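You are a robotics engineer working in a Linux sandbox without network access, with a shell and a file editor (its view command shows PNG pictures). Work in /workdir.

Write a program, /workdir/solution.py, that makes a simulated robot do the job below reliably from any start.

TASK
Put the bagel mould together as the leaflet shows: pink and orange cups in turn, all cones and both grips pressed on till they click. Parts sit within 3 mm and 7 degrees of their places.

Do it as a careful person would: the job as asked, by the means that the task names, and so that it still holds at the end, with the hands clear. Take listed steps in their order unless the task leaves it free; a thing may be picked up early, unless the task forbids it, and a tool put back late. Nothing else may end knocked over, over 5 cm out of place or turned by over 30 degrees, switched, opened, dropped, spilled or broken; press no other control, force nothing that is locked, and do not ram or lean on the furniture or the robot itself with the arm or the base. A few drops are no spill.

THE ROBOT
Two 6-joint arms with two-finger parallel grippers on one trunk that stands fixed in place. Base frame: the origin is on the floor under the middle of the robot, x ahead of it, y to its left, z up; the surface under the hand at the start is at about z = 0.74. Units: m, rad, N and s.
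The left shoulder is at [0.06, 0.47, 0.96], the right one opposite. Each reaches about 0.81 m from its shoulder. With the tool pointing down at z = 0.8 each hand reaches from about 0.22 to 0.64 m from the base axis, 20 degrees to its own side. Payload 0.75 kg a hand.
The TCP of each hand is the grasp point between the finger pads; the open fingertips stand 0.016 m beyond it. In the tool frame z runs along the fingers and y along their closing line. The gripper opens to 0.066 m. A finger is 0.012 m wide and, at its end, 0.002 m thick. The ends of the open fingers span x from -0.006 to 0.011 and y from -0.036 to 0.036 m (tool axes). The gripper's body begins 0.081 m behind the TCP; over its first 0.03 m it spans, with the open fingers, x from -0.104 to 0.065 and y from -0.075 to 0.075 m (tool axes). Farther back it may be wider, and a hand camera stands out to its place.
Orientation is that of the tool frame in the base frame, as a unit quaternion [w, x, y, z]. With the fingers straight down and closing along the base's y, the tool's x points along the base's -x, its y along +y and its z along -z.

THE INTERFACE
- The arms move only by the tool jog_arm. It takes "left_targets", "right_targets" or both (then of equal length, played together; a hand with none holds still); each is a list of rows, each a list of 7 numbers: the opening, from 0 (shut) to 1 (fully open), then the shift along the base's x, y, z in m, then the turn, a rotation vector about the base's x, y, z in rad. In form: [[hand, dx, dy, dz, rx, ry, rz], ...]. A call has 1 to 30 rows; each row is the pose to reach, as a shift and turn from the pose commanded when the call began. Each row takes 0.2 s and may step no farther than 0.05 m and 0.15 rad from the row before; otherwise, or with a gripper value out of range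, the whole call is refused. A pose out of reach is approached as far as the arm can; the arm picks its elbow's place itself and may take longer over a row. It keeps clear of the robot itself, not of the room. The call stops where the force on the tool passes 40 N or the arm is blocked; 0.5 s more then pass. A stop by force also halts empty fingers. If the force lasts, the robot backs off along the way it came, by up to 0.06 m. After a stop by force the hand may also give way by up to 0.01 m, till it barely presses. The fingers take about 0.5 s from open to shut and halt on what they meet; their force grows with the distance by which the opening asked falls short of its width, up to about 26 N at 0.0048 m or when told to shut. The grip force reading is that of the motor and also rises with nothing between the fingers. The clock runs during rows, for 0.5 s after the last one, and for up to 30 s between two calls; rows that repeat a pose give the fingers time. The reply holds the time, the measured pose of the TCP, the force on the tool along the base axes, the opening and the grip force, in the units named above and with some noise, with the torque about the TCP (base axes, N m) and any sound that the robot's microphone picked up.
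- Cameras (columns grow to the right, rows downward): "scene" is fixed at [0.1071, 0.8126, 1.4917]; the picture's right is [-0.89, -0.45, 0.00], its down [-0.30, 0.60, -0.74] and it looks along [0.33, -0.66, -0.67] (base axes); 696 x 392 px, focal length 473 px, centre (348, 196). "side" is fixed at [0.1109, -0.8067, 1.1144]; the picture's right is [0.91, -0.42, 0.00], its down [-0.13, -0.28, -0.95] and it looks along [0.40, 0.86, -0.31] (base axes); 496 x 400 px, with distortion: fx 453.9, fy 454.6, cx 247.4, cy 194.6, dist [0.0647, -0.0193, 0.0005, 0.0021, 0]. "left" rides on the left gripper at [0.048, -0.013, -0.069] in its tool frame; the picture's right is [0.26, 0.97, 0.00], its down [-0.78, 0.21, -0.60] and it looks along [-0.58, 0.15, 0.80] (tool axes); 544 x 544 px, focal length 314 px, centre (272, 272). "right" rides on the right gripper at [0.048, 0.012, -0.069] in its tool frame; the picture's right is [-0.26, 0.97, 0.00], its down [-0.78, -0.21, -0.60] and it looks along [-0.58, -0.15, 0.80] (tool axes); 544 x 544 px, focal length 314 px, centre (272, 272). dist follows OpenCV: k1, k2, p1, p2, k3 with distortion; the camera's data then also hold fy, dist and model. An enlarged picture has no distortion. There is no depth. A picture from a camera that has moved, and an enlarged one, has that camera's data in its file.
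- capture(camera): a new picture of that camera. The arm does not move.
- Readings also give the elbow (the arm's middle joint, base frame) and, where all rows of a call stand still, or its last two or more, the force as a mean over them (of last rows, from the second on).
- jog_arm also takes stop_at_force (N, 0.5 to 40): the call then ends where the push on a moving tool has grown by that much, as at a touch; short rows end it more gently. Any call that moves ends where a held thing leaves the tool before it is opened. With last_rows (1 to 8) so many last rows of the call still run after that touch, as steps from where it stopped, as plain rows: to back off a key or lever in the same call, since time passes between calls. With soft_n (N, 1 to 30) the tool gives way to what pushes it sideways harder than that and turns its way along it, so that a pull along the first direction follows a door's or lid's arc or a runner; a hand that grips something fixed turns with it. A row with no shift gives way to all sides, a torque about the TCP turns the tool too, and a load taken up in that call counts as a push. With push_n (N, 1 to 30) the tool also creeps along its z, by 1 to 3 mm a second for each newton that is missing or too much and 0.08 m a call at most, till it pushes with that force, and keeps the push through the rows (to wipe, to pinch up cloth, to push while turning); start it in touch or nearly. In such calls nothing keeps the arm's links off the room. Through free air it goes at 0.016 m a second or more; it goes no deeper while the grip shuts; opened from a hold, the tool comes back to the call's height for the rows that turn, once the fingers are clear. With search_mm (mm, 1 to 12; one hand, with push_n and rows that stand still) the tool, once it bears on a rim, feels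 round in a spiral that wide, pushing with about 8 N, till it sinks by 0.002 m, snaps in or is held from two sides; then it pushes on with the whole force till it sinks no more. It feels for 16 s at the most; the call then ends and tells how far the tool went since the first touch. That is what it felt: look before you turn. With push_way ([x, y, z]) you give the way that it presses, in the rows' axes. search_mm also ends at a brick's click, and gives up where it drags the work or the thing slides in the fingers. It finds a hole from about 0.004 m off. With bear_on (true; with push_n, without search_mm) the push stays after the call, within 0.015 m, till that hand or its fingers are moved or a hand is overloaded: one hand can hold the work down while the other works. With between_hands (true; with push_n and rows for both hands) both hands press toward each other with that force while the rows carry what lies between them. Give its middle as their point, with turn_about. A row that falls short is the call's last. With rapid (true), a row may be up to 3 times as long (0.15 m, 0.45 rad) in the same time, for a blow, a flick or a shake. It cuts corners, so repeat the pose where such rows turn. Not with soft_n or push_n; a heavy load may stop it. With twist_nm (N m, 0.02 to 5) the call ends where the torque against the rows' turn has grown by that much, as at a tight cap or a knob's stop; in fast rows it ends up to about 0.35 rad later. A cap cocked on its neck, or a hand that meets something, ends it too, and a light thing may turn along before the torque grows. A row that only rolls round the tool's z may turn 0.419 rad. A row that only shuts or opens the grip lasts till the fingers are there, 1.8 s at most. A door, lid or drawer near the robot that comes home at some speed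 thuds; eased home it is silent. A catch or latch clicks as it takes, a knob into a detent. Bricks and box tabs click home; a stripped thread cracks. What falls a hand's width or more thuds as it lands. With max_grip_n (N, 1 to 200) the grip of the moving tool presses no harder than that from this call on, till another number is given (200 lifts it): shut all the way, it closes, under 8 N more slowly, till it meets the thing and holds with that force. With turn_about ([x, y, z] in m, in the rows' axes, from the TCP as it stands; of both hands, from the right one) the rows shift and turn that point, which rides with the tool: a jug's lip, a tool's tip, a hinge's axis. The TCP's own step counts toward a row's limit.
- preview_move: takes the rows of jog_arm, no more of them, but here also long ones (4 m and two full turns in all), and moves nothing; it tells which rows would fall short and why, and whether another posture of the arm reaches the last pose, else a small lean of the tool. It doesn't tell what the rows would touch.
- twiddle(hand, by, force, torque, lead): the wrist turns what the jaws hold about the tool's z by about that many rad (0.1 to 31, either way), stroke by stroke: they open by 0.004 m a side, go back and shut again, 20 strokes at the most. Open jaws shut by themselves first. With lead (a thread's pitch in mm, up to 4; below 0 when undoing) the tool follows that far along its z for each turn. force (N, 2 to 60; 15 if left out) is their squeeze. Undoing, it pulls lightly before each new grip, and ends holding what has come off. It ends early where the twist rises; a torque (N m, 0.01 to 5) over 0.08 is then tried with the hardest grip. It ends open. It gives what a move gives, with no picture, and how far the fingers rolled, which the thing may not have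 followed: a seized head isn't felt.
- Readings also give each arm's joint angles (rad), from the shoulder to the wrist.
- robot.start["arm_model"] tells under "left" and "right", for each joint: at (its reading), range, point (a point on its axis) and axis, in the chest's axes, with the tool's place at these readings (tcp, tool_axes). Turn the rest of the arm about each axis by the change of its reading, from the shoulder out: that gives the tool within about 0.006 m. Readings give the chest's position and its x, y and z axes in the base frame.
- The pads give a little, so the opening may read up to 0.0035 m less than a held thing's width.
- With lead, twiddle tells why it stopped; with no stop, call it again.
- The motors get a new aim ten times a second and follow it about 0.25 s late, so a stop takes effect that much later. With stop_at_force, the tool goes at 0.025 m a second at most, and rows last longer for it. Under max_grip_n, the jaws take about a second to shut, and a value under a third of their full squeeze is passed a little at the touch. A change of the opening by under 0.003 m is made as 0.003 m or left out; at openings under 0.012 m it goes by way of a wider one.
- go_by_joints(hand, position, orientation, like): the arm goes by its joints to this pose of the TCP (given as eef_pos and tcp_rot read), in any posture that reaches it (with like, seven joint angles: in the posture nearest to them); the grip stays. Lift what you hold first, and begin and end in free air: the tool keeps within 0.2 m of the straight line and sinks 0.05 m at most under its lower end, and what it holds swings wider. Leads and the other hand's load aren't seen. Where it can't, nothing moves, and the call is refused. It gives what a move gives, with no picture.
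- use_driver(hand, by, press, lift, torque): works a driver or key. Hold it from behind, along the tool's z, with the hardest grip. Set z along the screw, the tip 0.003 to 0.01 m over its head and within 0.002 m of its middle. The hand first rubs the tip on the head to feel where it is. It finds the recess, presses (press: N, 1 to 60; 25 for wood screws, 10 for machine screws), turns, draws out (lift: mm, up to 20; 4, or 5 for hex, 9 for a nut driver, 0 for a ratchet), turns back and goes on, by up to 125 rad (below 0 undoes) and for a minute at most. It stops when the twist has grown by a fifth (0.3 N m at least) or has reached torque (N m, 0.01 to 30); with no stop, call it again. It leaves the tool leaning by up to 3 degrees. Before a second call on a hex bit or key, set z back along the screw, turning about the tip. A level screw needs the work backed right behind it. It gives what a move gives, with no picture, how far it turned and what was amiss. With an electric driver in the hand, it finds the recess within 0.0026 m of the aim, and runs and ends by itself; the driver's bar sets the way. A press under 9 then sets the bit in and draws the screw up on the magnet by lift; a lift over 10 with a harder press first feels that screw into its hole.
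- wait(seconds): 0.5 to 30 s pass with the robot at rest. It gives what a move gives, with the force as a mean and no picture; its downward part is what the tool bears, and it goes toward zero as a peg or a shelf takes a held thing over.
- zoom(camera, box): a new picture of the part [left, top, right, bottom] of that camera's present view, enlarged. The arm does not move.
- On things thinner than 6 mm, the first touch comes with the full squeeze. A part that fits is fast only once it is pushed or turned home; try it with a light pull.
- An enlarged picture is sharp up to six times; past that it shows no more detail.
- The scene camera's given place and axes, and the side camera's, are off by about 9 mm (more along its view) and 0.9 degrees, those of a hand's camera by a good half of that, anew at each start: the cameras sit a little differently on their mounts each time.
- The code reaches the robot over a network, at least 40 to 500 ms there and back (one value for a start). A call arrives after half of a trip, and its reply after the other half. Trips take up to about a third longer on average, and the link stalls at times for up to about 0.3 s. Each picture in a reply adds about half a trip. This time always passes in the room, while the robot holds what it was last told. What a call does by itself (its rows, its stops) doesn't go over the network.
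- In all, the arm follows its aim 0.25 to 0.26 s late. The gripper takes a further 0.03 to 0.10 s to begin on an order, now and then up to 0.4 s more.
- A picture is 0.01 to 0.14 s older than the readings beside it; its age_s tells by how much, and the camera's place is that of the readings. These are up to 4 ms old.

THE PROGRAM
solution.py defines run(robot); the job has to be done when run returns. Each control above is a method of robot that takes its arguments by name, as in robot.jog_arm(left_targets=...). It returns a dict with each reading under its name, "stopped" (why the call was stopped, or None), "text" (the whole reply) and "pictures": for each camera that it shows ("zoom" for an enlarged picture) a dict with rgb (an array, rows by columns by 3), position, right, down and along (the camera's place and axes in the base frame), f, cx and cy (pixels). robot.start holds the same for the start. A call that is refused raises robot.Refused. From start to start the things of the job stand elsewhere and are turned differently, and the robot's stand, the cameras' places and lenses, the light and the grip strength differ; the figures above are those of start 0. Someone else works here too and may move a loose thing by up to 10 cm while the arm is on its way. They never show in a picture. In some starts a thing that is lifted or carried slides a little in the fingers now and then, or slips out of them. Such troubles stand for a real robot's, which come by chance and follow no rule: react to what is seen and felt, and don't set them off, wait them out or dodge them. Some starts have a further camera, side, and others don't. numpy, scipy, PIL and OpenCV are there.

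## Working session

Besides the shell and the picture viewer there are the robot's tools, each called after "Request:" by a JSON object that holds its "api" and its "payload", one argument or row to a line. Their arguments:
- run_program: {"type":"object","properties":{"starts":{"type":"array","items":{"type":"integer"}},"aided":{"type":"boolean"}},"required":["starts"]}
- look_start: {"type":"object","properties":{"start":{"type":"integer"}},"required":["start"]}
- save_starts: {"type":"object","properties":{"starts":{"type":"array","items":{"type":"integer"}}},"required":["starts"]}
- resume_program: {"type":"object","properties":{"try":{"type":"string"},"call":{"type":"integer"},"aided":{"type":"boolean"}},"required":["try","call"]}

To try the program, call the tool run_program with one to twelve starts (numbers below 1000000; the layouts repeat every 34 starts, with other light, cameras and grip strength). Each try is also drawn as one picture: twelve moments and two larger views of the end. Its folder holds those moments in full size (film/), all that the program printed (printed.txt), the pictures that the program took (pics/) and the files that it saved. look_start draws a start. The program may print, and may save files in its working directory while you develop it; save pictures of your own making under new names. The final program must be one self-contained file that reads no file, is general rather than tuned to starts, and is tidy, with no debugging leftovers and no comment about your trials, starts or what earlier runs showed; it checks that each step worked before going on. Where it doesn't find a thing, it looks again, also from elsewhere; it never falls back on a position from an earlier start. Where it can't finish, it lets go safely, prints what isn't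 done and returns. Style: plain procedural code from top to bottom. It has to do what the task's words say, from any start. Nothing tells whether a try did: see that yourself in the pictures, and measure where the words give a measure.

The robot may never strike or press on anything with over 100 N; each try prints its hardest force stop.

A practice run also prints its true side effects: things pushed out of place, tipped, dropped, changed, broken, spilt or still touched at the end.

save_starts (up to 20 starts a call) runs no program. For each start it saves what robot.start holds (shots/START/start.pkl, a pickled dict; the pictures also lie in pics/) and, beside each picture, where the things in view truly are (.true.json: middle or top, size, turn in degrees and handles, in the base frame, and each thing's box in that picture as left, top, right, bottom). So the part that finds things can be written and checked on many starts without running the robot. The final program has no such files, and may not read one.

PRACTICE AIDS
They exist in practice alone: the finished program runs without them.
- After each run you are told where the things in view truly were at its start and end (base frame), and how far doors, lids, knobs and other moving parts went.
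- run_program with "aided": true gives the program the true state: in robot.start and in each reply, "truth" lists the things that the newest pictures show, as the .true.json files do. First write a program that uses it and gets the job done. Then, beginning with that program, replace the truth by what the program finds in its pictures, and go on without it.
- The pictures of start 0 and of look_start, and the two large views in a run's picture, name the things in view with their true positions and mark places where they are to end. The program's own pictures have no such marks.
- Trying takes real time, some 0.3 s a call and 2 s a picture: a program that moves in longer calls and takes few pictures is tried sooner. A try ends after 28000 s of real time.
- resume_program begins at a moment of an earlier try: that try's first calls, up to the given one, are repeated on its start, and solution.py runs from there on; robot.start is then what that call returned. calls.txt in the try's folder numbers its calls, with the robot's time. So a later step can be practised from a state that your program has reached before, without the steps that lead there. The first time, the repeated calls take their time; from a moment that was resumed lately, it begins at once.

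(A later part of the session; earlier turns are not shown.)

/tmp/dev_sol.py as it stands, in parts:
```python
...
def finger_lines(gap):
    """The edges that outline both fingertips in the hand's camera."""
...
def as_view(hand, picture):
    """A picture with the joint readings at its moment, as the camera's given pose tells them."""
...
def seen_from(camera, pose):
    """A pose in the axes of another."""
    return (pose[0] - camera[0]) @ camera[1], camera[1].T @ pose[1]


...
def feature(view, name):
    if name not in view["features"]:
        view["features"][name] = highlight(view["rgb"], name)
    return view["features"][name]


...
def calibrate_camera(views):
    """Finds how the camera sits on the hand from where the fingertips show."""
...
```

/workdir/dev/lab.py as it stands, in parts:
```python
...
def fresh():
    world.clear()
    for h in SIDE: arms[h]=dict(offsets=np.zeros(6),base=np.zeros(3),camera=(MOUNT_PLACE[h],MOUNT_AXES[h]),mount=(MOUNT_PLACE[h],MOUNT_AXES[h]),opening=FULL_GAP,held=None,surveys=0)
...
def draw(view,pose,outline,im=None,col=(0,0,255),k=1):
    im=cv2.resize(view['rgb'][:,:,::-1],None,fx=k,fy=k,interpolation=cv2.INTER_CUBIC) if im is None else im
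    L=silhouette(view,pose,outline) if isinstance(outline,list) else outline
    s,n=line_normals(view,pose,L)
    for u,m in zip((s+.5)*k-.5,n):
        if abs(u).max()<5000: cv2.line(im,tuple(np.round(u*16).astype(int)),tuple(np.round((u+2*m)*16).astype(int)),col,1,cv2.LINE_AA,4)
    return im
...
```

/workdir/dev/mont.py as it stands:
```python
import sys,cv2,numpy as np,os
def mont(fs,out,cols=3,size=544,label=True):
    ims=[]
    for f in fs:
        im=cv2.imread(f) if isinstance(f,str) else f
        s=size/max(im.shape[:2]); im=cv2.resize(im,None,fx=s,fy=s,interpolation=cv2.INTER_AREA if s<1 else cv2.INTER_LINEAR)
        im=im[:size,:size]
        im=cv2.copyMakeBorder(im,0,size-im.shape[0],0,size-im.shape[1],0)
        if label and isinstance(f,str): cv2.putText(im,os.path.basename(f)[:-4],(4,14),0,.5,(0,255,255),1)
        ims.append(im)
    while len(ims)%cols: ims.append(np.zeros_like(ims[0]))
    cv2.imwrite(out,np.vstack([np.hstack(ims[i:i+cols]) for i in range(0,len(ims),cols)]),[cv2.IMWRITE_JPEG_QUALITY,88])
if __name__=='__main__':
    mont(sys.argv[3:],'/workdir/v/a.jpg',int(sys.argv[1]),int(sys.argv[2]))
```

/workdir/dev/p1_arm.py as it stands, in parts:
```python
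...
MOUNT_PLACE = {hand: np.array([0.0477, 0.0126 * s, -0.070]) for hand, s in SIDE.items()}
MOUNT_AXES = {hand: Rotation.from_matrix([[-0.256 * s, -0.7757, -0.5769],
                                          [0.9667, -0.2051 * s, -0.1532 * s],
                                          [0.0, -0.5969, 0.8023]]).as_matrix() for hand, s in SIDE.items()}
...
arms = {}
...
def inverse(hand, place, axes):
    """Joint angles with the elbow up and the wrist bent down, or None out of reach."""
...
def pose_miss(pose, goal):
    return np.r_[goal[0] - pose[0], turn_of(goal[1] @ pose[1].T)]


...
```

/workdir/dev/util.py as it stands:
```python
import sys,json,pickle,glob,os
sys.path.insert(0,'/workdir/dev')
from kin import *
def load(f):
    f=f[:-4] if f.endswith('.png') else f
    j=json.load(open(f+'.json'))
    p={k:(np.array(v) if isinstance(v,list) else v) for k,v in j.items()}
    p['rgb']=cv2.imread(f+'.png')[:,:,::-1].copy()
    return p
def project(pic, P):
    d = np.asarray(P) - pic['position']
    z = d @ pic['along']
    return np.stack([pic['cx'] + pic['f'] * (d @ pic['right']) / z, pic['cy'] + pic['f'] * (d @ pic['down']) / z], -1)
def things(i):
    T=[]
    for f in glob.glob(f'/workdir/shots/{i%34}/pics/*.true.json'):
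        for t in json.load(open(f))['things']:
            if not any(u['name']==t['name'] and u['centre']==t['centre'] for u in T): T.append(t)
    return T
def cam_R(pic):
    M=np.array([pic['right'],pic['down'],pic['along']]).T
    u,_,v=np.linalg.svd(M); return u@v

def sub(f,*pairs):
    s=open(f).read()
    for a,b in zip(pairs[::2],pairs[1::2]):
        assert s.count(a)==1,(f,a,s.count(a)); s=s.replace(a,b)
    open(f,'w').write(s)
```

Request:
{"api": "run_program", "payload": {
  "starts": [140,141,142,143,144,145,146,147,148,149,150,151]
}}

```text
start 140: the program ran to its end; ended at 983 s after 638 calls; force stops 0; side effects: none; picture: runs/024_start140/film.png
truly, at the start (base frame, m): mould frame middle [0.415, 0.055, 0.753], turned 98.0 degrees; pink ring cup middle [0.401, 0.35, 0.754], turned -117.0 degrees; orange ring cup middle [0.597, 0.121, 0.754], turned 151.0 degrees; pink ring cup middle [0.338, 0.472, 0.754], turned -112.0 degrees; orange ring cup middle [0.64, 0.414, 0.754], turned 82.0 degrees; pink ring cup middle [0.617, 0.25, 0.754], turned -83.0 degrees; orange ring cup middle [0.288, 0.352, 0.754], turned -14.0 degrees; centre cone middle [0.324, -0.241, 0.748], turned 32.0 degrees; centre cone middle [0.512, -0.178, 0.748], turned -162.0 degrees; centre cone middle [0.431, -0.375, 0.748], turned 40.0 degrees; centre cone middle [0.286, -0.317, 0.748], turned 133.0 degrees; centre cone middle [0.554, -0.394, 0.748], turned -8.0 degrees; centre cone middle [0.555, -0.067, 0.748], turned 108.0 degrees; end grip middle [0.539, -0.281, 0.748], turned 173.0 degrees; end grip middle [0.409, -0.271, 0.748], turned 73.0 degrees
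truly, at the end (base frame, m): mould frame middle [0.411, 0.051, 0.753], turned 98.0 degrees; pink ring cup middle [0.358, 0.128, 0.757], turned -148.0 degrees; orange ring cup middle [0.37, 0.045, 0.757], turned 102.0 degrees; pink ring cup middle [0.453, 0.057, 0.757], turned -60.0 degrees; orange ring cup middle [0.464, -0.026, 0.757], turned 38.0 degrees; pink ring cup middle [0.38, -0.039, 0.757], turned -109.0 degrees; orange ring cup middle [0.441, 0.14, 0.757], turned 19.0 degrees; centre cone middle [0.453, 0.057, 0.765], turned 98.0 degrees; centre cone middle [0.464, -0.026, 0.765], turned -116.0 degrees; centre cone middle [0.441, 0.14, 0.765], turned -30.0 degrees; centre cone middle [0.37, 0.045, 0.765], turned -19.0 degrees; centre cone middle [0.38, -0.039, 0.765], turned 152.0 degrees; centre cone middle [0.358, 0.128, 0.765], turned -16.0 degrees; end grip middle [0.39, 0.198, 0.765], turned -82.0 degrees; end grip middle [0.431, -0.096, 0.765], turned 98.0 degrees
The mould is complete.

start 141: the program ran to its end; ended at 1155 s after 675 calls; force stops 0; side effects: none; picture: runs/024_start141/film.png
truly, at the start (base frame, m): mould frame middle [0.515, -0.036, 0.753], turned 101.0 degrees; pink ring cup middle [0.329, 0.395, 0.754], turned 153.0 degrees; orange ring cup middle [0.503, 0.426, 0.754], turned 161.0 degrees; pink ring cup middle [0.406, 0.24, 0.754], turned 134.0 degrees; orange ring cup middle [0.303, 0.266, 0.754], turned 99.0 degrees; pink ring cup middle [0.58, 0.24, 0.754], turned 120.0 degrees; orange ring cup middle [0.325, 0.129, 0.754], turned 153.0 degrees; centre cone middle [0.471, -0.504, 0.748], turned -125.0 degrees; centre cone middle [0.3, -0.499, 0.748], turned -51.0 degrees; centre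 cone middle [0.641, -0.241, 0.748], turned -175.0 degrees; centre cone middle [0.371, -0.349, 0.748], turned 112.0 degrees; centre cone middle [0.31, -0.268, 0.748], turned 59.0 degrees; centre cone middle [0.435, -0.314, 0.748], turned 60.0 degrees; end grip middle [0.344, -0.087, 0.748], turned 149.0 degrees; end grip middle [0.572, -0.353, 0.748], turned 96.0 degrees
truly, at the end (base frame, m): mould frame middle [0.514, -0.038, 0.753], turned 100.0 degrees; pink ring cup middle [0.457, 0.038, 0.757], turned -148.0 degrees; orange ring cup middle [0.473, -0.046, 0.757], turned 144.0 degrees; pink ring cup middle [0.488, -0.128, 0.757], turned 15.0 degrees; orange ring cup middle [0.541, 0.052, 0.757], turned -169.0 degrees; pink ring cup middle [0.556, -0.03, 0.757], turned 66.0 degrees; orange ring cup middle [0.571, -0.113, 0.757], turned 119.0 degrees; centre cone middle [0.473, -0.046, 0.765], turned 93.0 degrees; centre cone middle [0.457, 0.038, 0.765], turned 173.0 degrees; centre cone middle [0.571, -0.113, 0.765], turned 26.0 degrees; centre cone middle [0.488, -0.128, 0.765], turned -40.0 degrees; centre cone middle [0.541, 0.052, 0.765], turned 13.0 degrees; centre cone middle [0.556, -0.03, 0.765], turned -34.0 degrees; end grip middle [0.541, -0.183, 0.765], turned 100.0 degrees; end grip middle [0.487, 0.108, 0.765], turned -79.0 degrees
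The mould is complete.

start 142: the program ran to its end; ended at 1169 s after 630 calls; force stops 0; side effects: none; picture: runs/024_start142/film.png
truly, at the start (base frame, m): mould frame middle [0.495, -0.07, 0.753], turned -90.0 degrees; pink ring cup middle [0.323, 0.176, 0.754], turned -25.0 degrees; orange ring cup middle [0.531, 0.184, 0.754], turned 179.0 degrees; pink ring cup middle [0.435, 0.156, 0.754], turned -15.0 degrees; orange ring cup middle [0.324, 0.046, 0.754], turned -158.0 degrees; pink ring cup middle [0.682, 0.267, 0.754], turned 92.0 degrees; orange ring cup middle [0.338, 0.347, 0.754], turned -52.0 degrees; centre cone middle [0.484, -0.494, 0.748], turned -153.0 degrees; centre cone middle [0.63, -0.482, 0.748], turned -98.0 degrees; centre cone middle [0.409, -0.314, 0.748], turned 18.0 degrees; centre cone middle [0.563, -0.28, 0.748], turned -2.0 degrees; centre cone middle [0.297, -0.1, 0.748], turned -3.0 degrees; centre cone middle [0.326, -0.286, 0.748], turned -107.0 degrees; end grip middle [0.35, -0.173, 0.748], turned -78.0 degrees; end grip middle [0.481, -0.412, 0.748], turned 100.0 degrees; leaflet middle [0.746, -0.025, 0.873], turned -84.0 degrees
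truly, at the end (base frame, m): mould frame middle [0.494, -0.072, 0.753], turned -90.0 degrees; pink ring cup middle [0.536, -0.072, 0.757], turned -35.0 degrees; orange ring cup middle [0.452, -0.072, 0.757], turned -152.0 degrees; pink ring cup middle [0.452, 0.012, 0.757], turned 47.0 degrees; orange ring cup middle [0.536, -0.156, 0.757], turned 156.0 degrees; pink ring cup middle [0.451, -0.156, 0.757], turned 28.0 degrees; orange ring cup middle [0.537, 0.011, 0.757], turned 47.0 degrees; centre cone middle [0.452, 0.012, 0.765], turned -54.0 degrees; centre cone middle [0.452, -0.072, 0.765], turned 158.0 degrees; centre cone middle [0.536, -0.072, 0.765], turned 151.0 degrees; centre cone middle [0.451, -0.156, 0.765], turned -58.0 degrees; centre cone middle [0.537, 0.011, 0.765], turned -131.0 degrees; centre cone middle [0.536, -0.156, 0.765], turned 133.0 degrees; end grip middle [0.493, -0.22, 0.765], turned -90.0 degrees; end grip middle [0.495, 0.076, 0.765], turned -90.0 degrees
The mould is complete.

start 143: the program ran to its end; ended at 1003 s after 636 calls; force stops 0; side effects: none; picture: runs/024_start143/film.png
truly, at the start (base frame, m): mould frame middle [0.529, 0.092, 0.753], turned -91.0 degrees; pink ring cup middle [0.337, 0.227, 0.754], turned -129.0 degrees; orange ring cup middle [0.483, 0.304, 0.754], turned -175.0 degrees; pink ring cup middle [0.663, 0.446, 0.754], turned -95.0 degrees; orange ring cup middle [0.338, 0.083, 0.754], turned -113.0 degrees; pink ring cup middle [0.301, 0.438, 0.754], turned -57.0 degrees; orange ring cup middle [0.551, 0.418, 0.754], turned -145.0 degrees; centre cone middle [0.68, -0.185, 0.748], turned 44.0 degrees; centre cone middle [0.523, -0.11, 0.748], turned -118.0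 degrees; centre cone middle [0.34, -0.278, 0.748], turned 91.0 degrees; centre cone middle [0.337, -0.144, 0.748], turned -136.0 degrees; centre cone middle [0.336, -0.041, 0.748], turned -126.0 degrees; centre cone middle [0.43, -0.239, 0.748], turned -174.0 degrees; end grip middle [0.54, -0.228, 0.748], turned 42.0 degrees; end grip middle [0.666, -0.3, 0.748], turned 20.0 degrees
truly, at the end (base frame, m): mould frame middle [0.531, 0.091, 0.753], turned -91.0 degrees; pink ring cup middle [0.487, 0.007, 0.757], turned -106.0 degrees; orange ring cup middle [0.489, 0.092, 0.757], turned -169.0 degrees; pink ring cup middle [0.49, 0.174, 0.757], turned -133.0 degrees; orange ring cup middle [0.574, 0.174, 0.757], turned -64.0 degrees; pink ring cup middle [0.573, 0.09, 0.757], turned -6.0 degrees; orange ring cup middle [0.572, 0.006, 0.757], turned -145.0 degrees; centre cone middle [0.487, 0.007, 0.765], turned 32.0 degrees; centre cone middle [0.574, 0.174, 0.765], turned -60.0 degrees; centre cone middle [0.572, 0.006, 0.765], turned 3.0 degrees; centre cone middle [0.489, 0.092, 0.765], turned 9.0 degrees; centre cone middle [0.49, 0.174, 0.765], turned 37.0 degrees; centre cone middle [0.573, 0.09, 0.765], turned -96.0 degrees; end grip middle [0.528, -0.057, 0.765], turned 89.0 degrees; end grip middle [0.533, 0.239, 0.765], turned -91.0 degrees
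A grip slipped out of the fingers and has to be found again.
The mould is complete.

start 144: the program ran to its end; ended at 1015 s after 602 calls; force stops 0; side effects: none; picture: runs/024_start144/film.png
truly, at the start (base frame, m): mould frame middle [0.518, 0.038, 0.753], turned -87.0 degrees; pink ring cup middle [0.402, 0.31, 0.754], turned -100.0 degrees; orange ring cup middle [0.507, 0.271, 0.754], turned 100.0 degrees; pink ring cup middle [0.628, 0.301, 0.754], turned 70.0 degrees; orange ring cup middle [0.442, 0.435, 0.754], turned -19.0 degrees; pink ring cup middle [0.315, 0.373, 0.754], turned 90.0 degrees; orange ring cup middle [0.309, 0.206, 0.754], turned -130.0 degrees; centre cone middle [0.374, 0.048, 0.748], turned 131.0 degrees; centre cone middle [0.438, -0.244, 0.748], turned 178.0 degrees; centre cone middle [0.612, -0.187, 0.748], turned 26.0 degrees; centre cone middle [0.386, -0.406, 0.748], turned 53.0 degrees; centre cone middle [0.286, -0.269, 0.748], turned -12.0 degrees; centre cone middle [0.309, -0.201, 0.748], turned 74.0 degrees; end grip middle [0.601, -0.262, 0.748], turned -149.0 degrees; end grip middle [0.392, -0.096, 0.748], turned 3.0 degrees
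truly, at the end (base frame, m): mould frame middle [0.518, 0.04, 0.753], turned -88.0 degrees; pink ring cup middle [0.473, 0.122, 0.757], turned -98.0 degrees; orange ring cup middle [0.475, 0.038, 0.757], turned 49.0 degrees; pink ring cup middle [0.479, -0.047, 0.757], turned 59.0 degrees; orange ring cup middle [0.556, 0.125, 0.757], turned -153.0 degrees; pink ring cup middle [0.56, 0.041, 0.757], turned 153.0 degrees; orange ring cup middle [0.563, -0.043, 0.757], turned 141.0 degrees; centre cone middle [0.475, 0.038, 0.765], turned -160.0 degrees; centre cone middle [0.563, -0.043, 0.765], turned 4.0 degrees; centre cone middle [0.473, 0.122, 0.765], turned 57.0 degrees; centre cone middle [0.479, -0.047, 0.765], turned -45.0 degrees; centre cone middle [0.556, 0.125, 0.765], turned 9.0 degrees; centre cone middle [0.56, 0.041, 0.765], turned 38.0 degrees; end grip middle [0.511, 0.187, 0.765], turned -88.0 degrees; end grip middle [0.524, -0.108, 0.765], turned -87.0 degrees
The mould is complete.

start 145: the program ran to its end; ended at 1009 s after 636 calls; force stops 0; side effects: none; picture: runs/024_start145/film.png
truly, at the start (base frame, m): mould frame middle [0.56, 0.015, 0.753], turned 94.0 degrees; pink ring cup middle [0.306, 0.212, 0.754], turned -17.0 degrees; orange ring cup middle [0.564, 0.266, 0.754], turned -84.0 degrees; pink ring cup middle [0.476, 0.24, 0.754], turned 77.0 degrees; orange ring cup middle [0.309, 0.013, 0.754], turned 162.0 degrees; pink ring cup middle [0.45, 0.361, 0.754], turned -91.0 degrees; orange ring cup middle [0.331, 0.368, 0.754], turned -87.0 degrees; centre cone middle [0.416, 0.1, 0.748], turned -51.0 degrees; centre cone middle [0.408, 0.027, 0.748], turned -122.0 degrees; centre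 cone middle [0.622, -0.301, 0.748], turned -50.0 degrees; centre cone middle [0.495, -0.249, 0.748], turned -57.0 degrees; centre cone middle [0.434, -0.333, 0.748], turned -102.0 degrees; centre cone middle [0.345, -0.272, 0.748], turned 31.0 degrees; end grip middle [0.31, -0.192, 0.748], turned -28.0 degrees; end grip middle [0.544, -0.396, 0.748], turned -170.0 degrees
truly, at the end (base frame, m): mould frame middle [0.547, -0.01, 0.753], turned 82.0 degrees; pink ring cup middle [0.588, -0.015, 0.757], turned 66.0 degrees; orange ring cup middle [0.505, -0.003, 0.757], turned -85.0 degrees; pink ring cup middle [0.493, -0.088, 0.757], turned 106.0 degrees; orange ring cup middle [0.577, -0.099, 0.757], turned 64.0 degrees; pink ring cup middle [0.516, 0.08, 0.757], turned -69.0 degrees; orange ring cup middle [0.6, 0.067, 0.757], turned -24.0 degrees; centre cone middle [0.516, 0.08, 0.765], turned -150.0 degrees; centre cone middle [0.493, -0.088, 0.765], turned 151.0 degrees; centre cone middle [0.505, -0.003, 0.765], turned 31.0 degrees; centre cone middle [0.577, -0.099, 0.765], turned 48.0 degrees; centre cone middle [0.588, -0.015, 0.765], turned 23.0 degrees; centre cone middle [0.6, 0.067, 0.765], turned -1.0 degrees; end grip middle [0.526, -0.157, 0.765], turned 81.0 degrees; end grip middle [0.567, 0.137, 0.765], turned -97.0 degrees
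The mould is complete.

start 146: the program ran to its end; ended at 1134 s after 753 calls; force stops 0; side effects: none; picture: runs/024_start146/film.png
truly, at the start (base frame, m): mould frame middle [0.585, -0.05, 0.753], turned -92.0 degrees; pink ring cup middle [0.37, 0.19, 0.754], turned 46.0 degrees; orange ring cup middle [0.642, 0.192, 0.754], turned -34.0 degrees; pink ring cup middle [0.599, 0.41, 0.754], turned -11.0 degrees; orange ring cup middle [0.512, 0.189, 0.754], turned 3.0 degrees; pink ring cup middle [0.41, 0.295, 0.754], turned 32.0 degrees; orange ring cup middle [0.412, 0.03, 0.754], turned -178.0 degrees; centre cone middle [0.43, -0.301, 0.748], turned 167.0 degrees; centre cone middle [0.447, -0.105, 0.748], turned -23.0 degrees; centre cone middle [0.439, -0.182, 0.748], turned -73.0 degrees; centre cone middle [0.555, -0.414, 0.748], turned 45.0 degrees; centre cone middle [0.706, -0.393, 0.748], turned 104.0 degrees; centre cone middle [0.341, -0.079, 0.748], turned 129.0 degrees; end grip middle [0.604, -0.323, 0.748], turned -3.0 degrees; end grip middle [0.64, -0.504, 0.748], turned -78.0 degrees
truly, at the end (base frame, m): mould frame middle [0.556, -0.059, 0.753], turned -81.0 degrees; pink ring cup middle [0.598, -0.052, 0.757], turned 34.0 degrees; orange ring cup middle [0.516, -0.066, 0.757], turned -28.0 degrees; pink ring cup middle [0.528, -0.15, 0.757], turned -93.0 degrees; orange ring cup middle [0.584, 0.03, 0.757], turned 94.0 degrees; pink ring cup middle [0.501, 0.017, 0.757], turned 88.0 degrees; orange ring cup middle [0.611, -0.136, 0.757], turned -171.0 degrees; centre cone middle [0.501, 0.017, 0.765], turned 0.0 degrees; centre cone middle [0.611, -0.136, 0.765], turned 45.0 degrees; centre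 cone middle [0.584, 0.03, 0.765], turned -109.0 degrees; centre cone middle [0.516, -0.066, 0.765], turned 13.0 degrees; centre cone middle [0.528, -0.15, 0.765], turned 131.0 degrees; centre cone middle [0.598, -0.052, 0.765], turned -132.0 degrees; end grip middle [0.58, -0.205, 0.765], turned -81.0 degrees; end grip middle [0.532, 0.087, 0.765], turned 99.0 degrees
The mould is complete.

start 147: the program ran to its end; ended at 3653 s after 2079 calls; force stops 2, the hardest at 40 N; side effects: none; picture: runs/024_start147/film.png
truly, at the start (base frame, m): mould frame middle [0.558, -0.106, 0.753], turned -84.0 degrees; pink ring cup middle [0.33, 0.33, 0.754], turned -125.0 degrees; orange ring cup middle [0.377, -0.052, 0.754], turned -171.0 degrees; pink ring cup middle [0.525, 0.424, 0.754], turned 154.0 degrees; orange ring cup middle [0.443, 0.152, 0.754], turned -159.0 degrees; pink ring cup middle [0.581, 0.32, 0.754], turned -170.0 degrees; orange ring cup middle [0.44, 0.321, 0.754], turned 116.0 degrees; centre cone middle [0.538, 0.166, 0.748], turned 103.0 degrees; centre cone middle [0.435, -0.377, 0.748], turned -158.0 degrees; centre cone middle [0.541, -0.37, 0.748], turned 13.0 degrees; centre cone middle [0.389, -0.241, 0.748], turned -134.0 degrees; centre cone middle [0.362, -0.183, 0.748], turned 94.0 degrees; centre cone middle [0.407, -0.125, 0.748], turned 26.0 degrees; end grip middle [0.355, -0.313, 0.748], turned -170.0 degrees; end grip middle [0.624, -0.451, 0.748], turned -60.0 degrees
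truly, at the end (base frame, m): mould frame middle [0.513, -0.21, 0.753], turned -66.0 degrees; pink ring cup middle [0.508, -0.304, 0.757], turned 142.0 degrees; orange ring cup middle [0.585, -0.27, 0.757], turned 91.0 degrees; pink ring cup middle [0.441, -0.15, 0.757], turned 178.0 degrees; orange ring cup middle [0.519, -0.116, 0.757], turned 170.0 degrees; pink ring cup middle [0.552, -0.194, 0.757], turned 160.0 degrees; orange ring cup middle [0.474, -0.226, 0.757], turned 37.0 degrees; centre cone middle [0.552, -0.194, 0.765], turned -16.0 degrees; centre cone middle [0.508, -0.304, 0.765], turned -74.0 degrees; centre cone middle [0.474, -0.226, 0.765], turned -16.0 degrees; centre cone middle [0.519, -0.116, 0.765], turned 2.0 degrees; centre cone middle [0.585, -0.27, 0.765], turned -83.0 degrees; centre cone middle [0.441, -0.15, 0.765], turned -114.0 degrees; end grip middle [0.386, 0.002, 0.75], turned 105.0 degrees; end grip middle [0.573, -0.345, 0.766], turned -67.0 degrees
A cup slipped out of the fingers and has to be found again.
Not done: these seats are empty: grip.

start 148: the program ran to its end; ended at 903 s after 553 calls; force stops 0; side effects: none; picture: runs/024_start148/film.png
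truly, at the start (base frame, m): mould frame middle [0.476, 0.069, 0.753], turned 93.0 degrees; pink ring cup middle [0.375, 0.291, 0.754], turned -27.0 degrees; orange ring cup middle [0.609, 0.305, 0.754], turned 12.0 degrees; pink ring cup middle [0.416, 0.434, 0.754], turned -143.0 degrees; orange ring cup middle [0.483, 0.294, 0.754], turned 175.0 degrees; pink ring cup middle [0.714, 0.456, 0.754], turned -161.0 degrees; orange ring cup middle [0.617, 0.405, 0.754], turned 115.0 degrees; centre cone middle [0.306, -0.29, 0.748], turned 39.0 degrees; centre cone middle [0.451, -0.138, 0.748], turned -165.0 degrees; centre cone middle [0.458, -0.256, 0.748], turned 29.0 degrees; centre cone middle [0.474, -0.385, 0.748], turned 116.0 degrees; centre cone middle [0.392, -0.268, 0.748], turned -48.0 degrees; centre cone middle [0.543, -0.238, 0.748], turned -120.0 degrees; end grip middle [0.323, 0.046, 0.748], turned -117.0 degrees; end grip middle [0.336, -0.354, 0.748], turned -115.0 degrees
truly, at the end (base frame, m): mould frame middle [0.474, 0.069, 0.753], turned 94.0 degrees; pink ring cup middle [0.437, -0.018, 0.757], turned -84.0 degrees; orange ring cup middle [0.521, -0.013, 0.757], turned -38.0 degrees; pink ring cup middle [0.515, 0.071, 0.757], turned 74.0 degrees; orange ring cup middle [0.431, 0.066, 0.757], turned 151.0 degrees; pink ring cup middle [0.426, 0.151, 0.757], turned -163.0 degrees; orange ring cup middle [0.51, 0.156, 0.757], turned 67.0 degrees; centre cone middle [0.431, 0.066, 0.765], turned -29.0 degrees; centre cone middle [0.521, -0.013, 0.765], turned 42.0 degrees; centre cone middle [0.51, 0.156, 0.765], turned -9.0 degrees; centre cone middle [0.426, 0.151, 0.765], turned -42.0 degrees; centre cone middle [0.437, -0.018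, 0.765], turned 37.0 degrees; centre cone middle [0.515, 0.071, 0.765], turned 37.0 degrees; end grip middle [0.464, 0.217, 0.765], turned -87.0 degrees; end grip middle [0.483, -0.079, 0.765], turned 93.0 degrees
The mould is complete.

start 149: the program ran to its end; ended at 1127 s after 650 calls; force stops 0; side effects: none; picture: runs/024_start149/film.png
truly, at the start (base frame, m): mould frame middle [0.502, -0.003, 0.753], turned 100.0 degrees; pink ring cup middle [0.292, 0.241, 0.754], turned -168.0 degrees; orange ring cup middle [0.494, 0.258, 0.754], turned 170.0 degrees; pink ring cup middle [0.483, 0.346, 0.754], turned -177.0 degrees; orange ring cup middle [0.605, 0.299, 0.754], turned 62.0 degrees; pink ring cup middle [0.399, 0.532, 0.754], turned -46.0 degrees; orange ring cup middle [0.639, 0.414, 0.754], turned -141.0 degrees; centre cone middle [0.408, -0.314, 0.748], turned -58.0 degrees; centre cone middle [0.311, -0.001, 0.748], turned -142.0 degrees; centre cone middle [0.41, -0.434, 0.748], turned -132.0 degrees; centre cone middle [0.322, 0.083, 0.748], turned 44.0 degrees; centre cone middle [0.298, -0.235, 0.748], turned 143.0 degrees; centre cone middle [0.696, -0.2, 0.748], turned -21.0 degrees; end grip middle [0.292, -0.345, 0.748], turned 174.0 degrees; end grip middle [0.567, -0.291, 0.748], turned 17.0 degrees
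truly, at the end (base frame, m): mould frame middle [0.499, -0.007, 0.753], turned 100.0 degrees; pink ring cup middle [0.541, 0.001, 0.757], turned -99.0 degrees; orange ring cup middle [0.556, -0.082, 0.757], turned 88.0 degrees; pink ring cup middle [0.473, -0.097, 0.757], turned -170.0 degrees; orange ring cup middle [0.526, 0.083, 0.757], turned -12.0 degrees; pink ring cup middle [0.444, 0.068, 0.757], turned -87.0 degrees; orange ring cup middle [0.457, -0.015, 0.757], turned 171.0 degrees; centre cone middle [0.526, 0.083, 0.765], turned -142.0 degrees; centre cone middle [0.457, -0.015, 0.765], turned 87.0 degrees; centre cone middle [0.473, -0.097, 0.765], turned 148.0 degrees; centre cone middle [0.541, 0.001, 0.765], turned 10.0 degrees; centre cone middle [0.444, 0.068, 0.765], turned -19.0 degrees; centre cone middle [0.556, -0.082, 0.765], turned 72.0 degrees; end grip middle [0.473, 0.139, 0.765], turned 100.0 degrees; end grip middle [0.526, -0.153, 0.765], turned 100.0 degrees
The mould is complete.

start 150: the program ran to its end; ended at 1020 s after 682 calls; force stops 0; side effects: none; picture: runs/024_start150/film.png
truly, at the start (base frame, m): mould frame middle [0.603, 0.147, 0.753], turned 97.0 degrees; pink ring cup middle [0.39, 0.222, 0.754], turned -93.0 degrees; orange ring cup middle [0.663, 0.421, 0.754], turned 119.0 degrees; pink ring cup middle [0.372, 0.356, 0.754], turned -145.0 degrees; orange ring cup middle [0.498, 0.451, 0.754], turned 33.0 degrees; pink ring cup middle [0.619, 0.527, 0.754], turned -5.0 degrees; orange ring cup middle [0.359, 0.475, 0.754], turned -108.0 degrees; centre cone middle [0.364, 0.106, 0.748], turned 122.0 degrees; centre cone middle [0.672, -0.19, 0.748], turned 75.0 degrees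; centre cone middle [0.399, 0.028, 0.748], turned 53.0 degrees; centre cone middle [0.301, 0.06, 0.748], turned 135.0 degrees; centre cone middle [0.455, 0.111, 0.748], turned 18.0 degrees; centre cone middle [0.439, -0.345, 0.748], turned 80.0 degrees; end grip middle [0.439, -0.199, 0.748], turned 78.0 degrees; end grip middle [0.411, -0.067, 0.748], turned 136.0 degrees
truly, at the end (base frame, m): mould frame middle [0.588, 0.181, 0.753], turned 84.0 degrees; pink ring cup middle [0.556, 0.269, 0.757], turned -63.0 degrees; orange ring cup middle [0.62, 0.094, 0.757], turned 128.0 degrees; pink ring cup middle [0.63, 0.176, 0.757], turned -9.0 degrees; orange ring cup middle [0.639, 0.26, 0.757], turned 45.0 degrees; pink ring cup middle [0.538, 0.102, 0.757], turned -54.0 degrees; orange ring cup middle [0.545, 0.186, 0.757], turned -87.0 degrees; centre cone middle [0.639, 0.26, 0.765], turned 101.0 degrees; centre cone middle [0.556, 0.269, 0.765], turned -83.0 degrees; centre cone middle [0.62, 0.094, 0.765], turned 12.0 degrees; centre cone middle [0.538, 0.102, 0.765], turned -180.0 degrees; centre cone middle [0.545, 0.186, 0.765], turned -147.0 degrees; centre cone middle [0.63, 0.176, 0.765], turned 166.0 degrees; end grip middle [0.604, 0.329, 0.765], turned 84.0 degrees; end grip middle [0.572, 0.034, 0.765], turned 84.0 degrees
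A cone slipped out of the fingers and has to be found again.
The mould is complete.

start 151: the program ran to its end; ended at 1048 s after 634 calls; force stops 0; side effects: none; picture: runs/024_start151/film.png
truly, at the start (base frame, m): mould frame middle [0.483, 0.129, 0.753], turned 93.0 degrees; pink ring cup middle [0.311, 0.048, 0.754], turned -146.0 degrees; orange ring cup middle [0.492, 0.503, 0.754], turned -65.0 degrees; pink ring cup middle [0.315, 0.335, 0.754], turned -165.0 degrees; orange ring cup middle [0.502, 0.358, 0.754], turned -100.0 degrees; pink ring cup middle [0.668, 0.287, 0.754], turned -179.0 degrees; orange ring cup middle [0.406, 0.378, 0.754], turned -90.0 degrees; centre cone middle [0.549, -0.103, 0.748], turned 128.0 degrees; centre cone middle [0.391, -0.115, 0.748], turned 150.0 degrees; centre cone middle [0.593, -0.161, 0.748], turned -52.0 degrees; centre cone middle [0.498, -0.326, 0.748], turned 76.0 degrees; centre cone middle [0.618, -0.274, 0.748], turned 14.0 degrees; centre cone middle [0.336, -0.368, 0.748], turned 136.0 degrees; end grip middle [0.321, -0.212, 0.748], turned 136.0 degrees; end grip middle [0.421, -0.229, 0.748], turned -6.0 degrees
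truly, at the end (base frame, m): mould frame middle [0.482, 0.13, 0.753], turned 93.0 degrees; pink ring cup middle [0.445, 0.043, 0.757], turned -110.0 degrees; orange ring cup middle [0.52, 0.216, 0.757], turned -105.0 degrees; pink ring cup middle [0.524, 0.132, 0.757], turned -101.0 degrees; orange ring cup middle [0.528, 0.049, 0.757], turned -102.0 degrees; pink ring cup middle [0.436, 0.213, 0.757], turned 133.0 degrees; orange ring cup middle [0.44, 0.128, 0.757], turned -96.0 degrees; centre cone middle [0.44, 0.128, 0.765], turned -68.0 degrees; centre cone middle [0.528, 0.049, 0.765], turned 6.0 degrees; centre cone middle [0.436, 0.213, 0.765], turned -22.0 degrees; centre cone middle [0.524, 0.132, 0.765], turned -110.0 degrees; centre cone middle [0.445, 0.043, 0.765], turned 88.0 degrees; centre cone middle [0.52, 0.216, 0.765], turned -40.0 degrees; end grip middle [0.49, -0.018, 0.765], turned -86.0 degrees; end grip middle [0.474, 0.278, 0.765], turned 93.0 degrees; pumpkin seed jar middle [0.455, -0.83, 0.778], turned -80.0 degrees
The mould is complete.
```

```bash
cd /workdir/runs/024_start147; ls; ls pics | wc -l; head -3 calls.txt; grep -v -E "jog_arm$|capture$" calls.txt | head; ls pics | sed -n '1,8p'; cat pics/$(ls pics | grep json | sed -n 20p)
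```

```text
calls.txt
film
film.png
pics
printed.txt
solution.py
762
1 3.0 s jog_arm
2 7.5 s jog_arm
3 7.9 s capture
000_left.json
000_left.png
000_right.json
000_right.png
000_scene.json
000_scene.png
000_side.json
000_side.png
{"position": [0.5278, -0.1872, 0.9476], "right": [0.7339, -0.6572, -0.1715], "down": [-0.6703, -0.7417, -0.0257], "along": [-0.1103, 0.1338, -0.9849], "f": 313.9, "cx": 272.0, "cy": 272.0, "age_s": 0.018}
```

View /workdir/runs/024_start147/film.png

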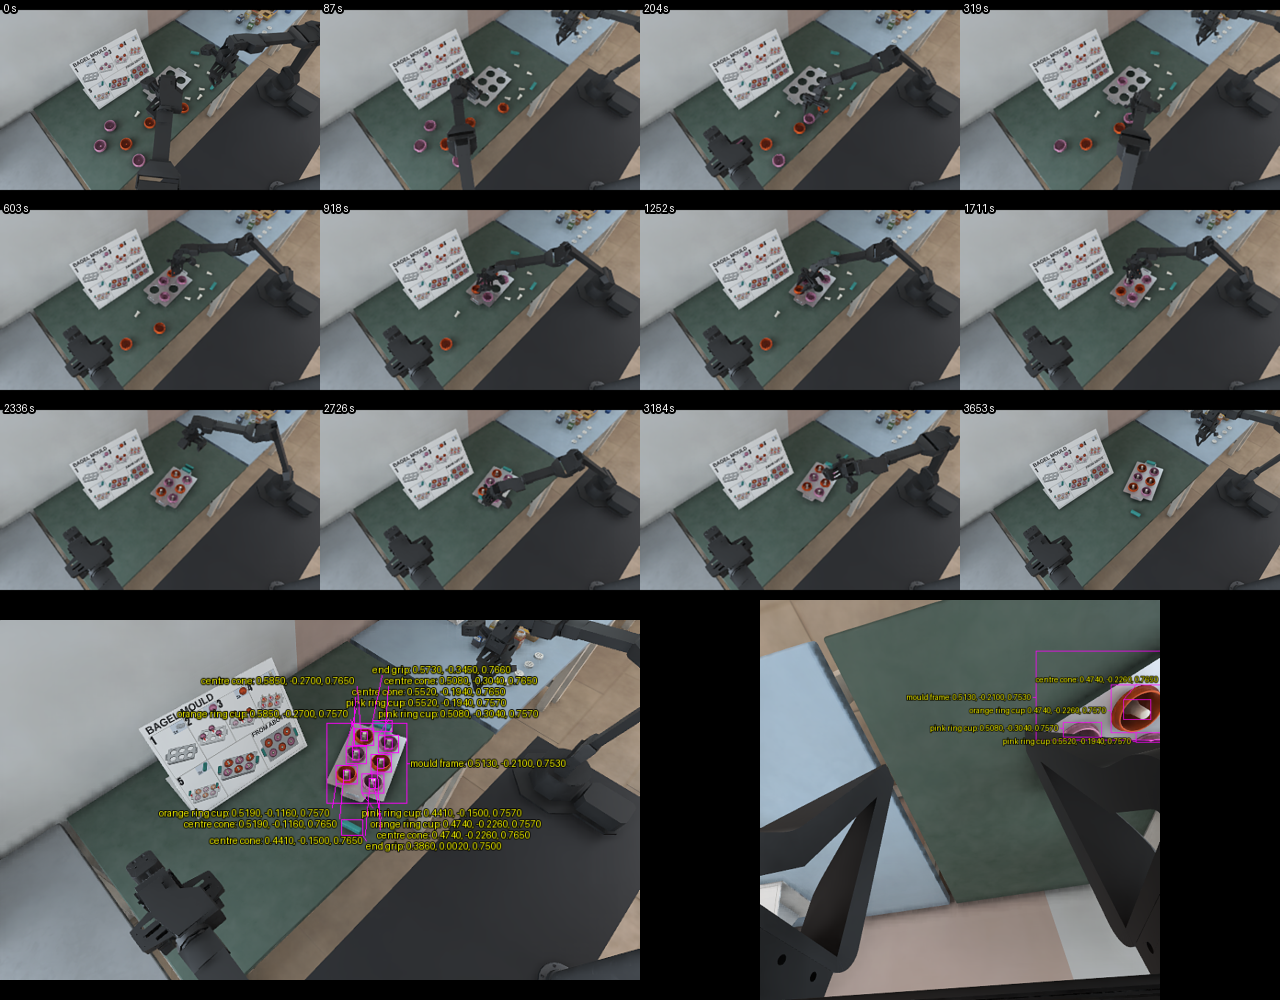

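```bash
cd /workdir/dev; cat > w3.py <<'E'
# montage of a run's pictures by index range: name first last step
import sys,glob,os,cv2,numpy as np
d='/workdir/runs/'+sys.argv[1]; a,b,st=map(int,sys.argv[2:5]); size=int(sys.argv[5]) if sys.argv[5:] else 260
fs=[f for f in sorted(glob.glob(d+'/pics/*.png'),key=lambda f:int(os.path.basename(f).split('_')[0])) if not os.path.basename(f).startswith('000')]
caps=[l.split() for l in open(d+'/calls.txt') if 'capture' in l]; ims=[]
for i in range(a,min(b,len(fs)),st):
    im=cv2.resize(cv2.imread(fs[i]),(size,size),interpolation=cv2.INTER_AREA); cv2.putText(im,'%d c%s %ss %s'%(i,caps[i][0],caps[i][1].split('.')[0],fs[i].split('_')[-1][0]),(3,14),0,.45,(0,255,255),1); ims.append(im)
n=1600//size
while len(ims)%n: ims.append(ims[0]*0)
cv2.imwrite('/workdir/v/a.jpg',np.vstack([np.hstack(ims[i:i+n]) for i in range(0,len(ims),n)])); print(len(fs))
E
python3 w3.py 024_start147 16 76 1 200
```

```text
377
```

View /workdir/v/a.jpg

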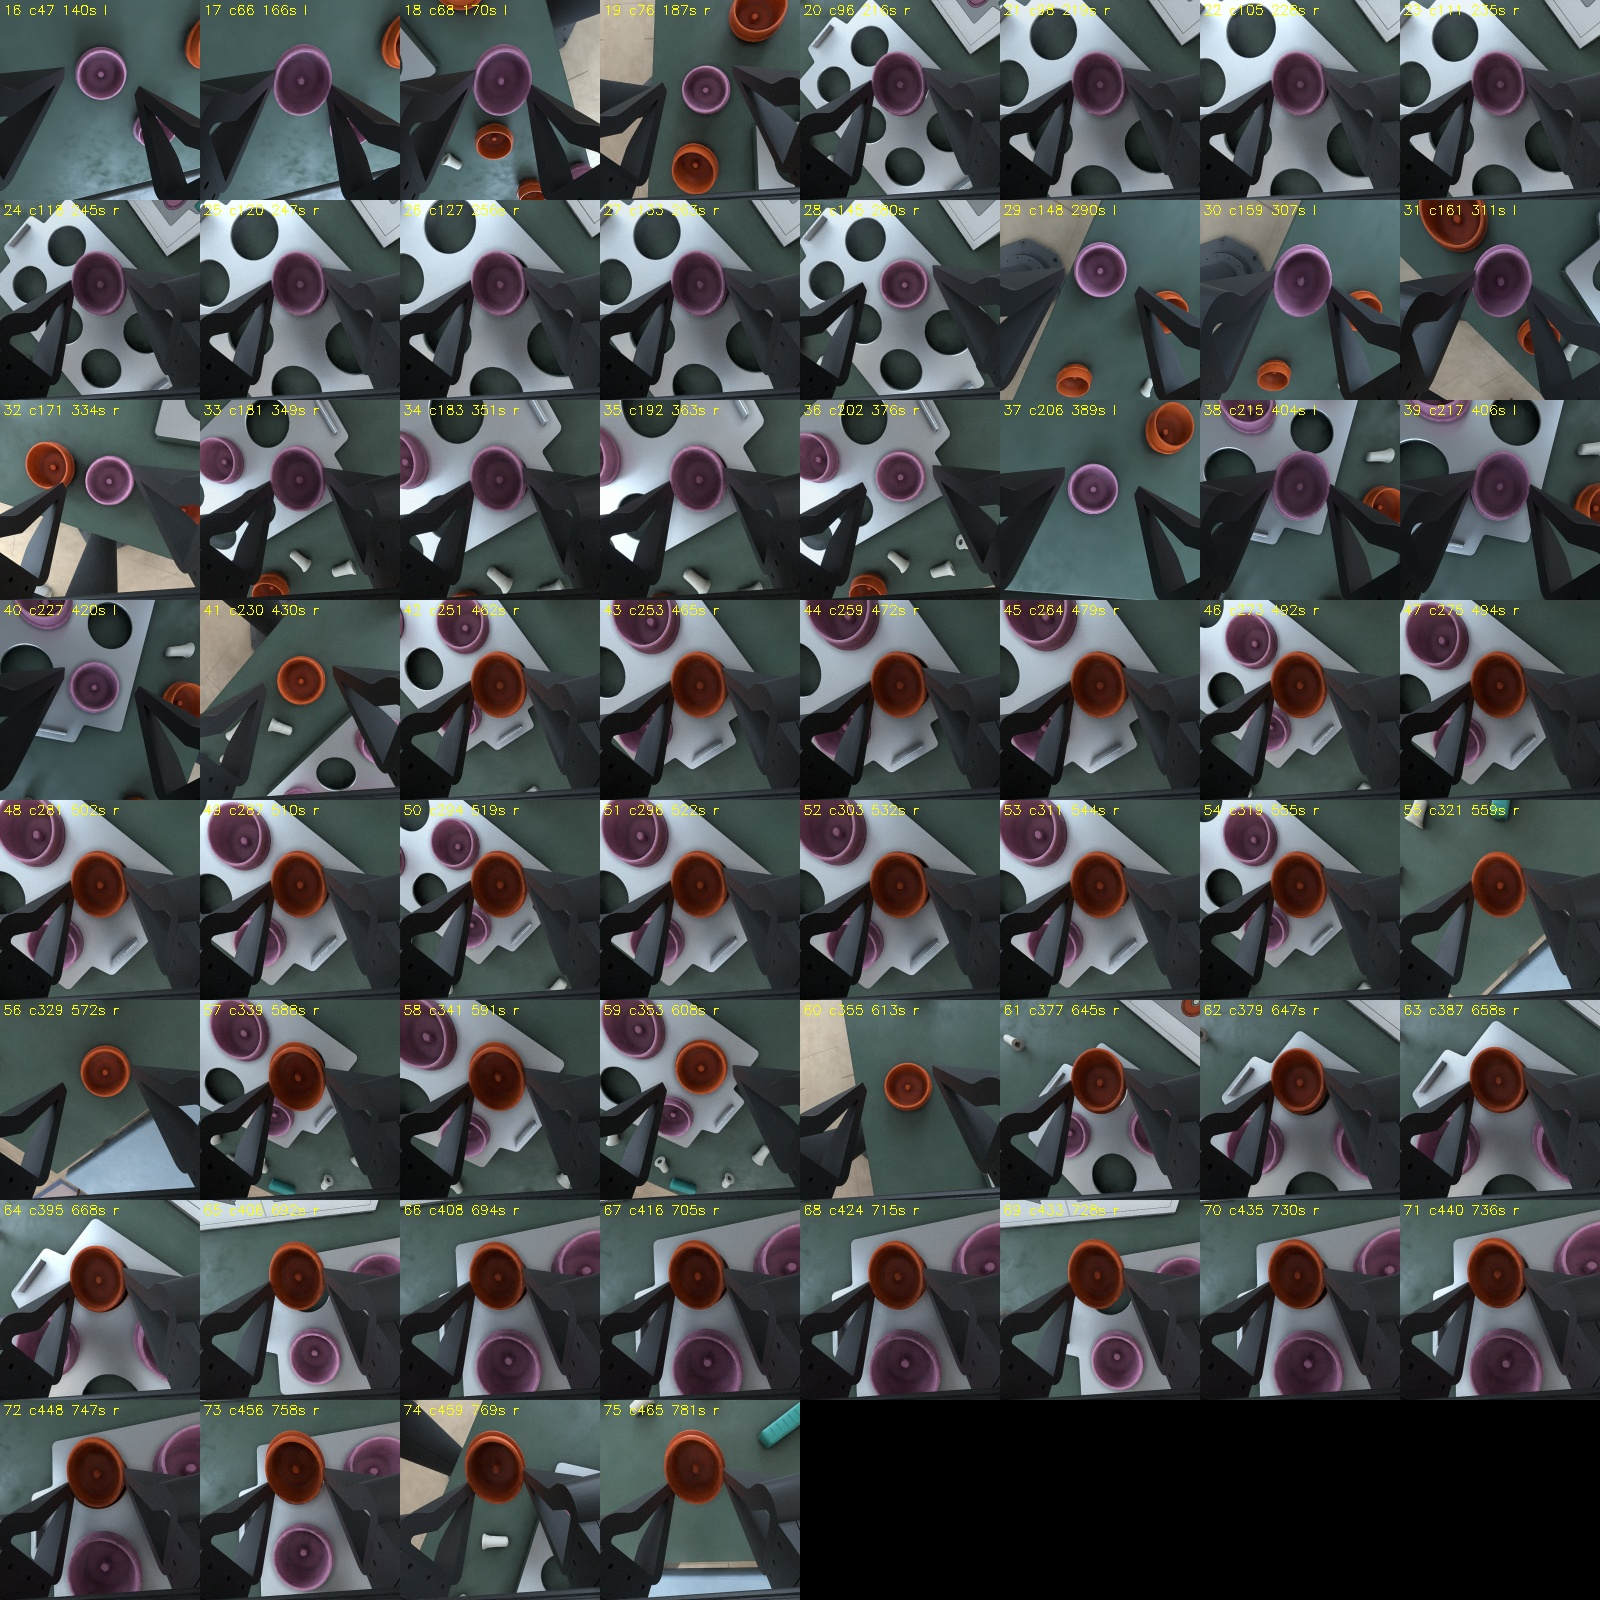

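```bash
cd /workdir/dev; cat > w4.py <<'E'
exec(open('/workdir/dev/lab.py').read())
def pics(name):
    return [f for f in sorted(glob.glob(f'/workdir/runs/{name}/pics/*.png'),key=lambda f:int(os.path.basename(f).split('_')[0])) if not os.path.basename(f).startswith('000')]
def view_of(f,gap=0.0659):
    p=load(f); hand='left' if 'left' in os.path.basename(f) else 'right'
    ax=Rotation.from_matrix(np.array([p[k] for k in("right","down","along")]).T).as_matrix()@MOUNT_AXES[hand].T
    arms[hand]['q']=inverse(hand,p['position']-ax@MOUNT_PLACE[hand],ax); arms[hand]['gap']=gap
    return as_view(hand,p)
if __name__=='__main__':
    name=sys.argv[1]; fresh(); fs=pics(name); V=[view_of(f) for f in fs[:16]]; ims=[]
    for h,vs in (('right',V[:4]),('left',V[4:8])):
        sh=calibrate_camera(vs); print(h,[v['hand'] for v in vs],sh,pose_miss((MOUNT_PLACE[h],MOUNT_AXES[h]),arms[h]['camera'])*1000)
        pose=seen_from(arms[h]['camera'],(np.zeros(3),np.eye(3)))
        im=np.mean([feature(v,'fingers') for v in vs],0); im=cv2.cvtColor(((im+1.3)/1.3*255).astype(np.uint8),cv2.COLOR_GRAY2BGR)
        for base in (cv2.resize(im,None,fx=2,fy=2),cv2.resize(np.clip(vs[1]['rgb'][:,:,::-1]*2.0,0,255).astype(np.uint8),None,fx=2,fy=2)):
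            ims.append(draw(vs[0],pose,finger_lines(0.0659),base,k=2)[200:800,100:1088])
    cv2.imwrite('/workdir/v/a.jpg',np.vstack([np.hstack(ims[:2]),np.hstack(ims[2:])]))
E
python3 w4.py 024_start147
```

```text
right ['right', 'right', 'right', 'right'] 0.9095449590768778 [  1.35776924   3.68677095 -11.03275378   7.1655558   -1.98176945   1.86082068]
left ['left', 'left', 'left', 'left'] 0.9033163355339642 [ 0.83849883 -1.34787818 -3.28816556  1.79285659 -2.55792113  3.68170094]
```

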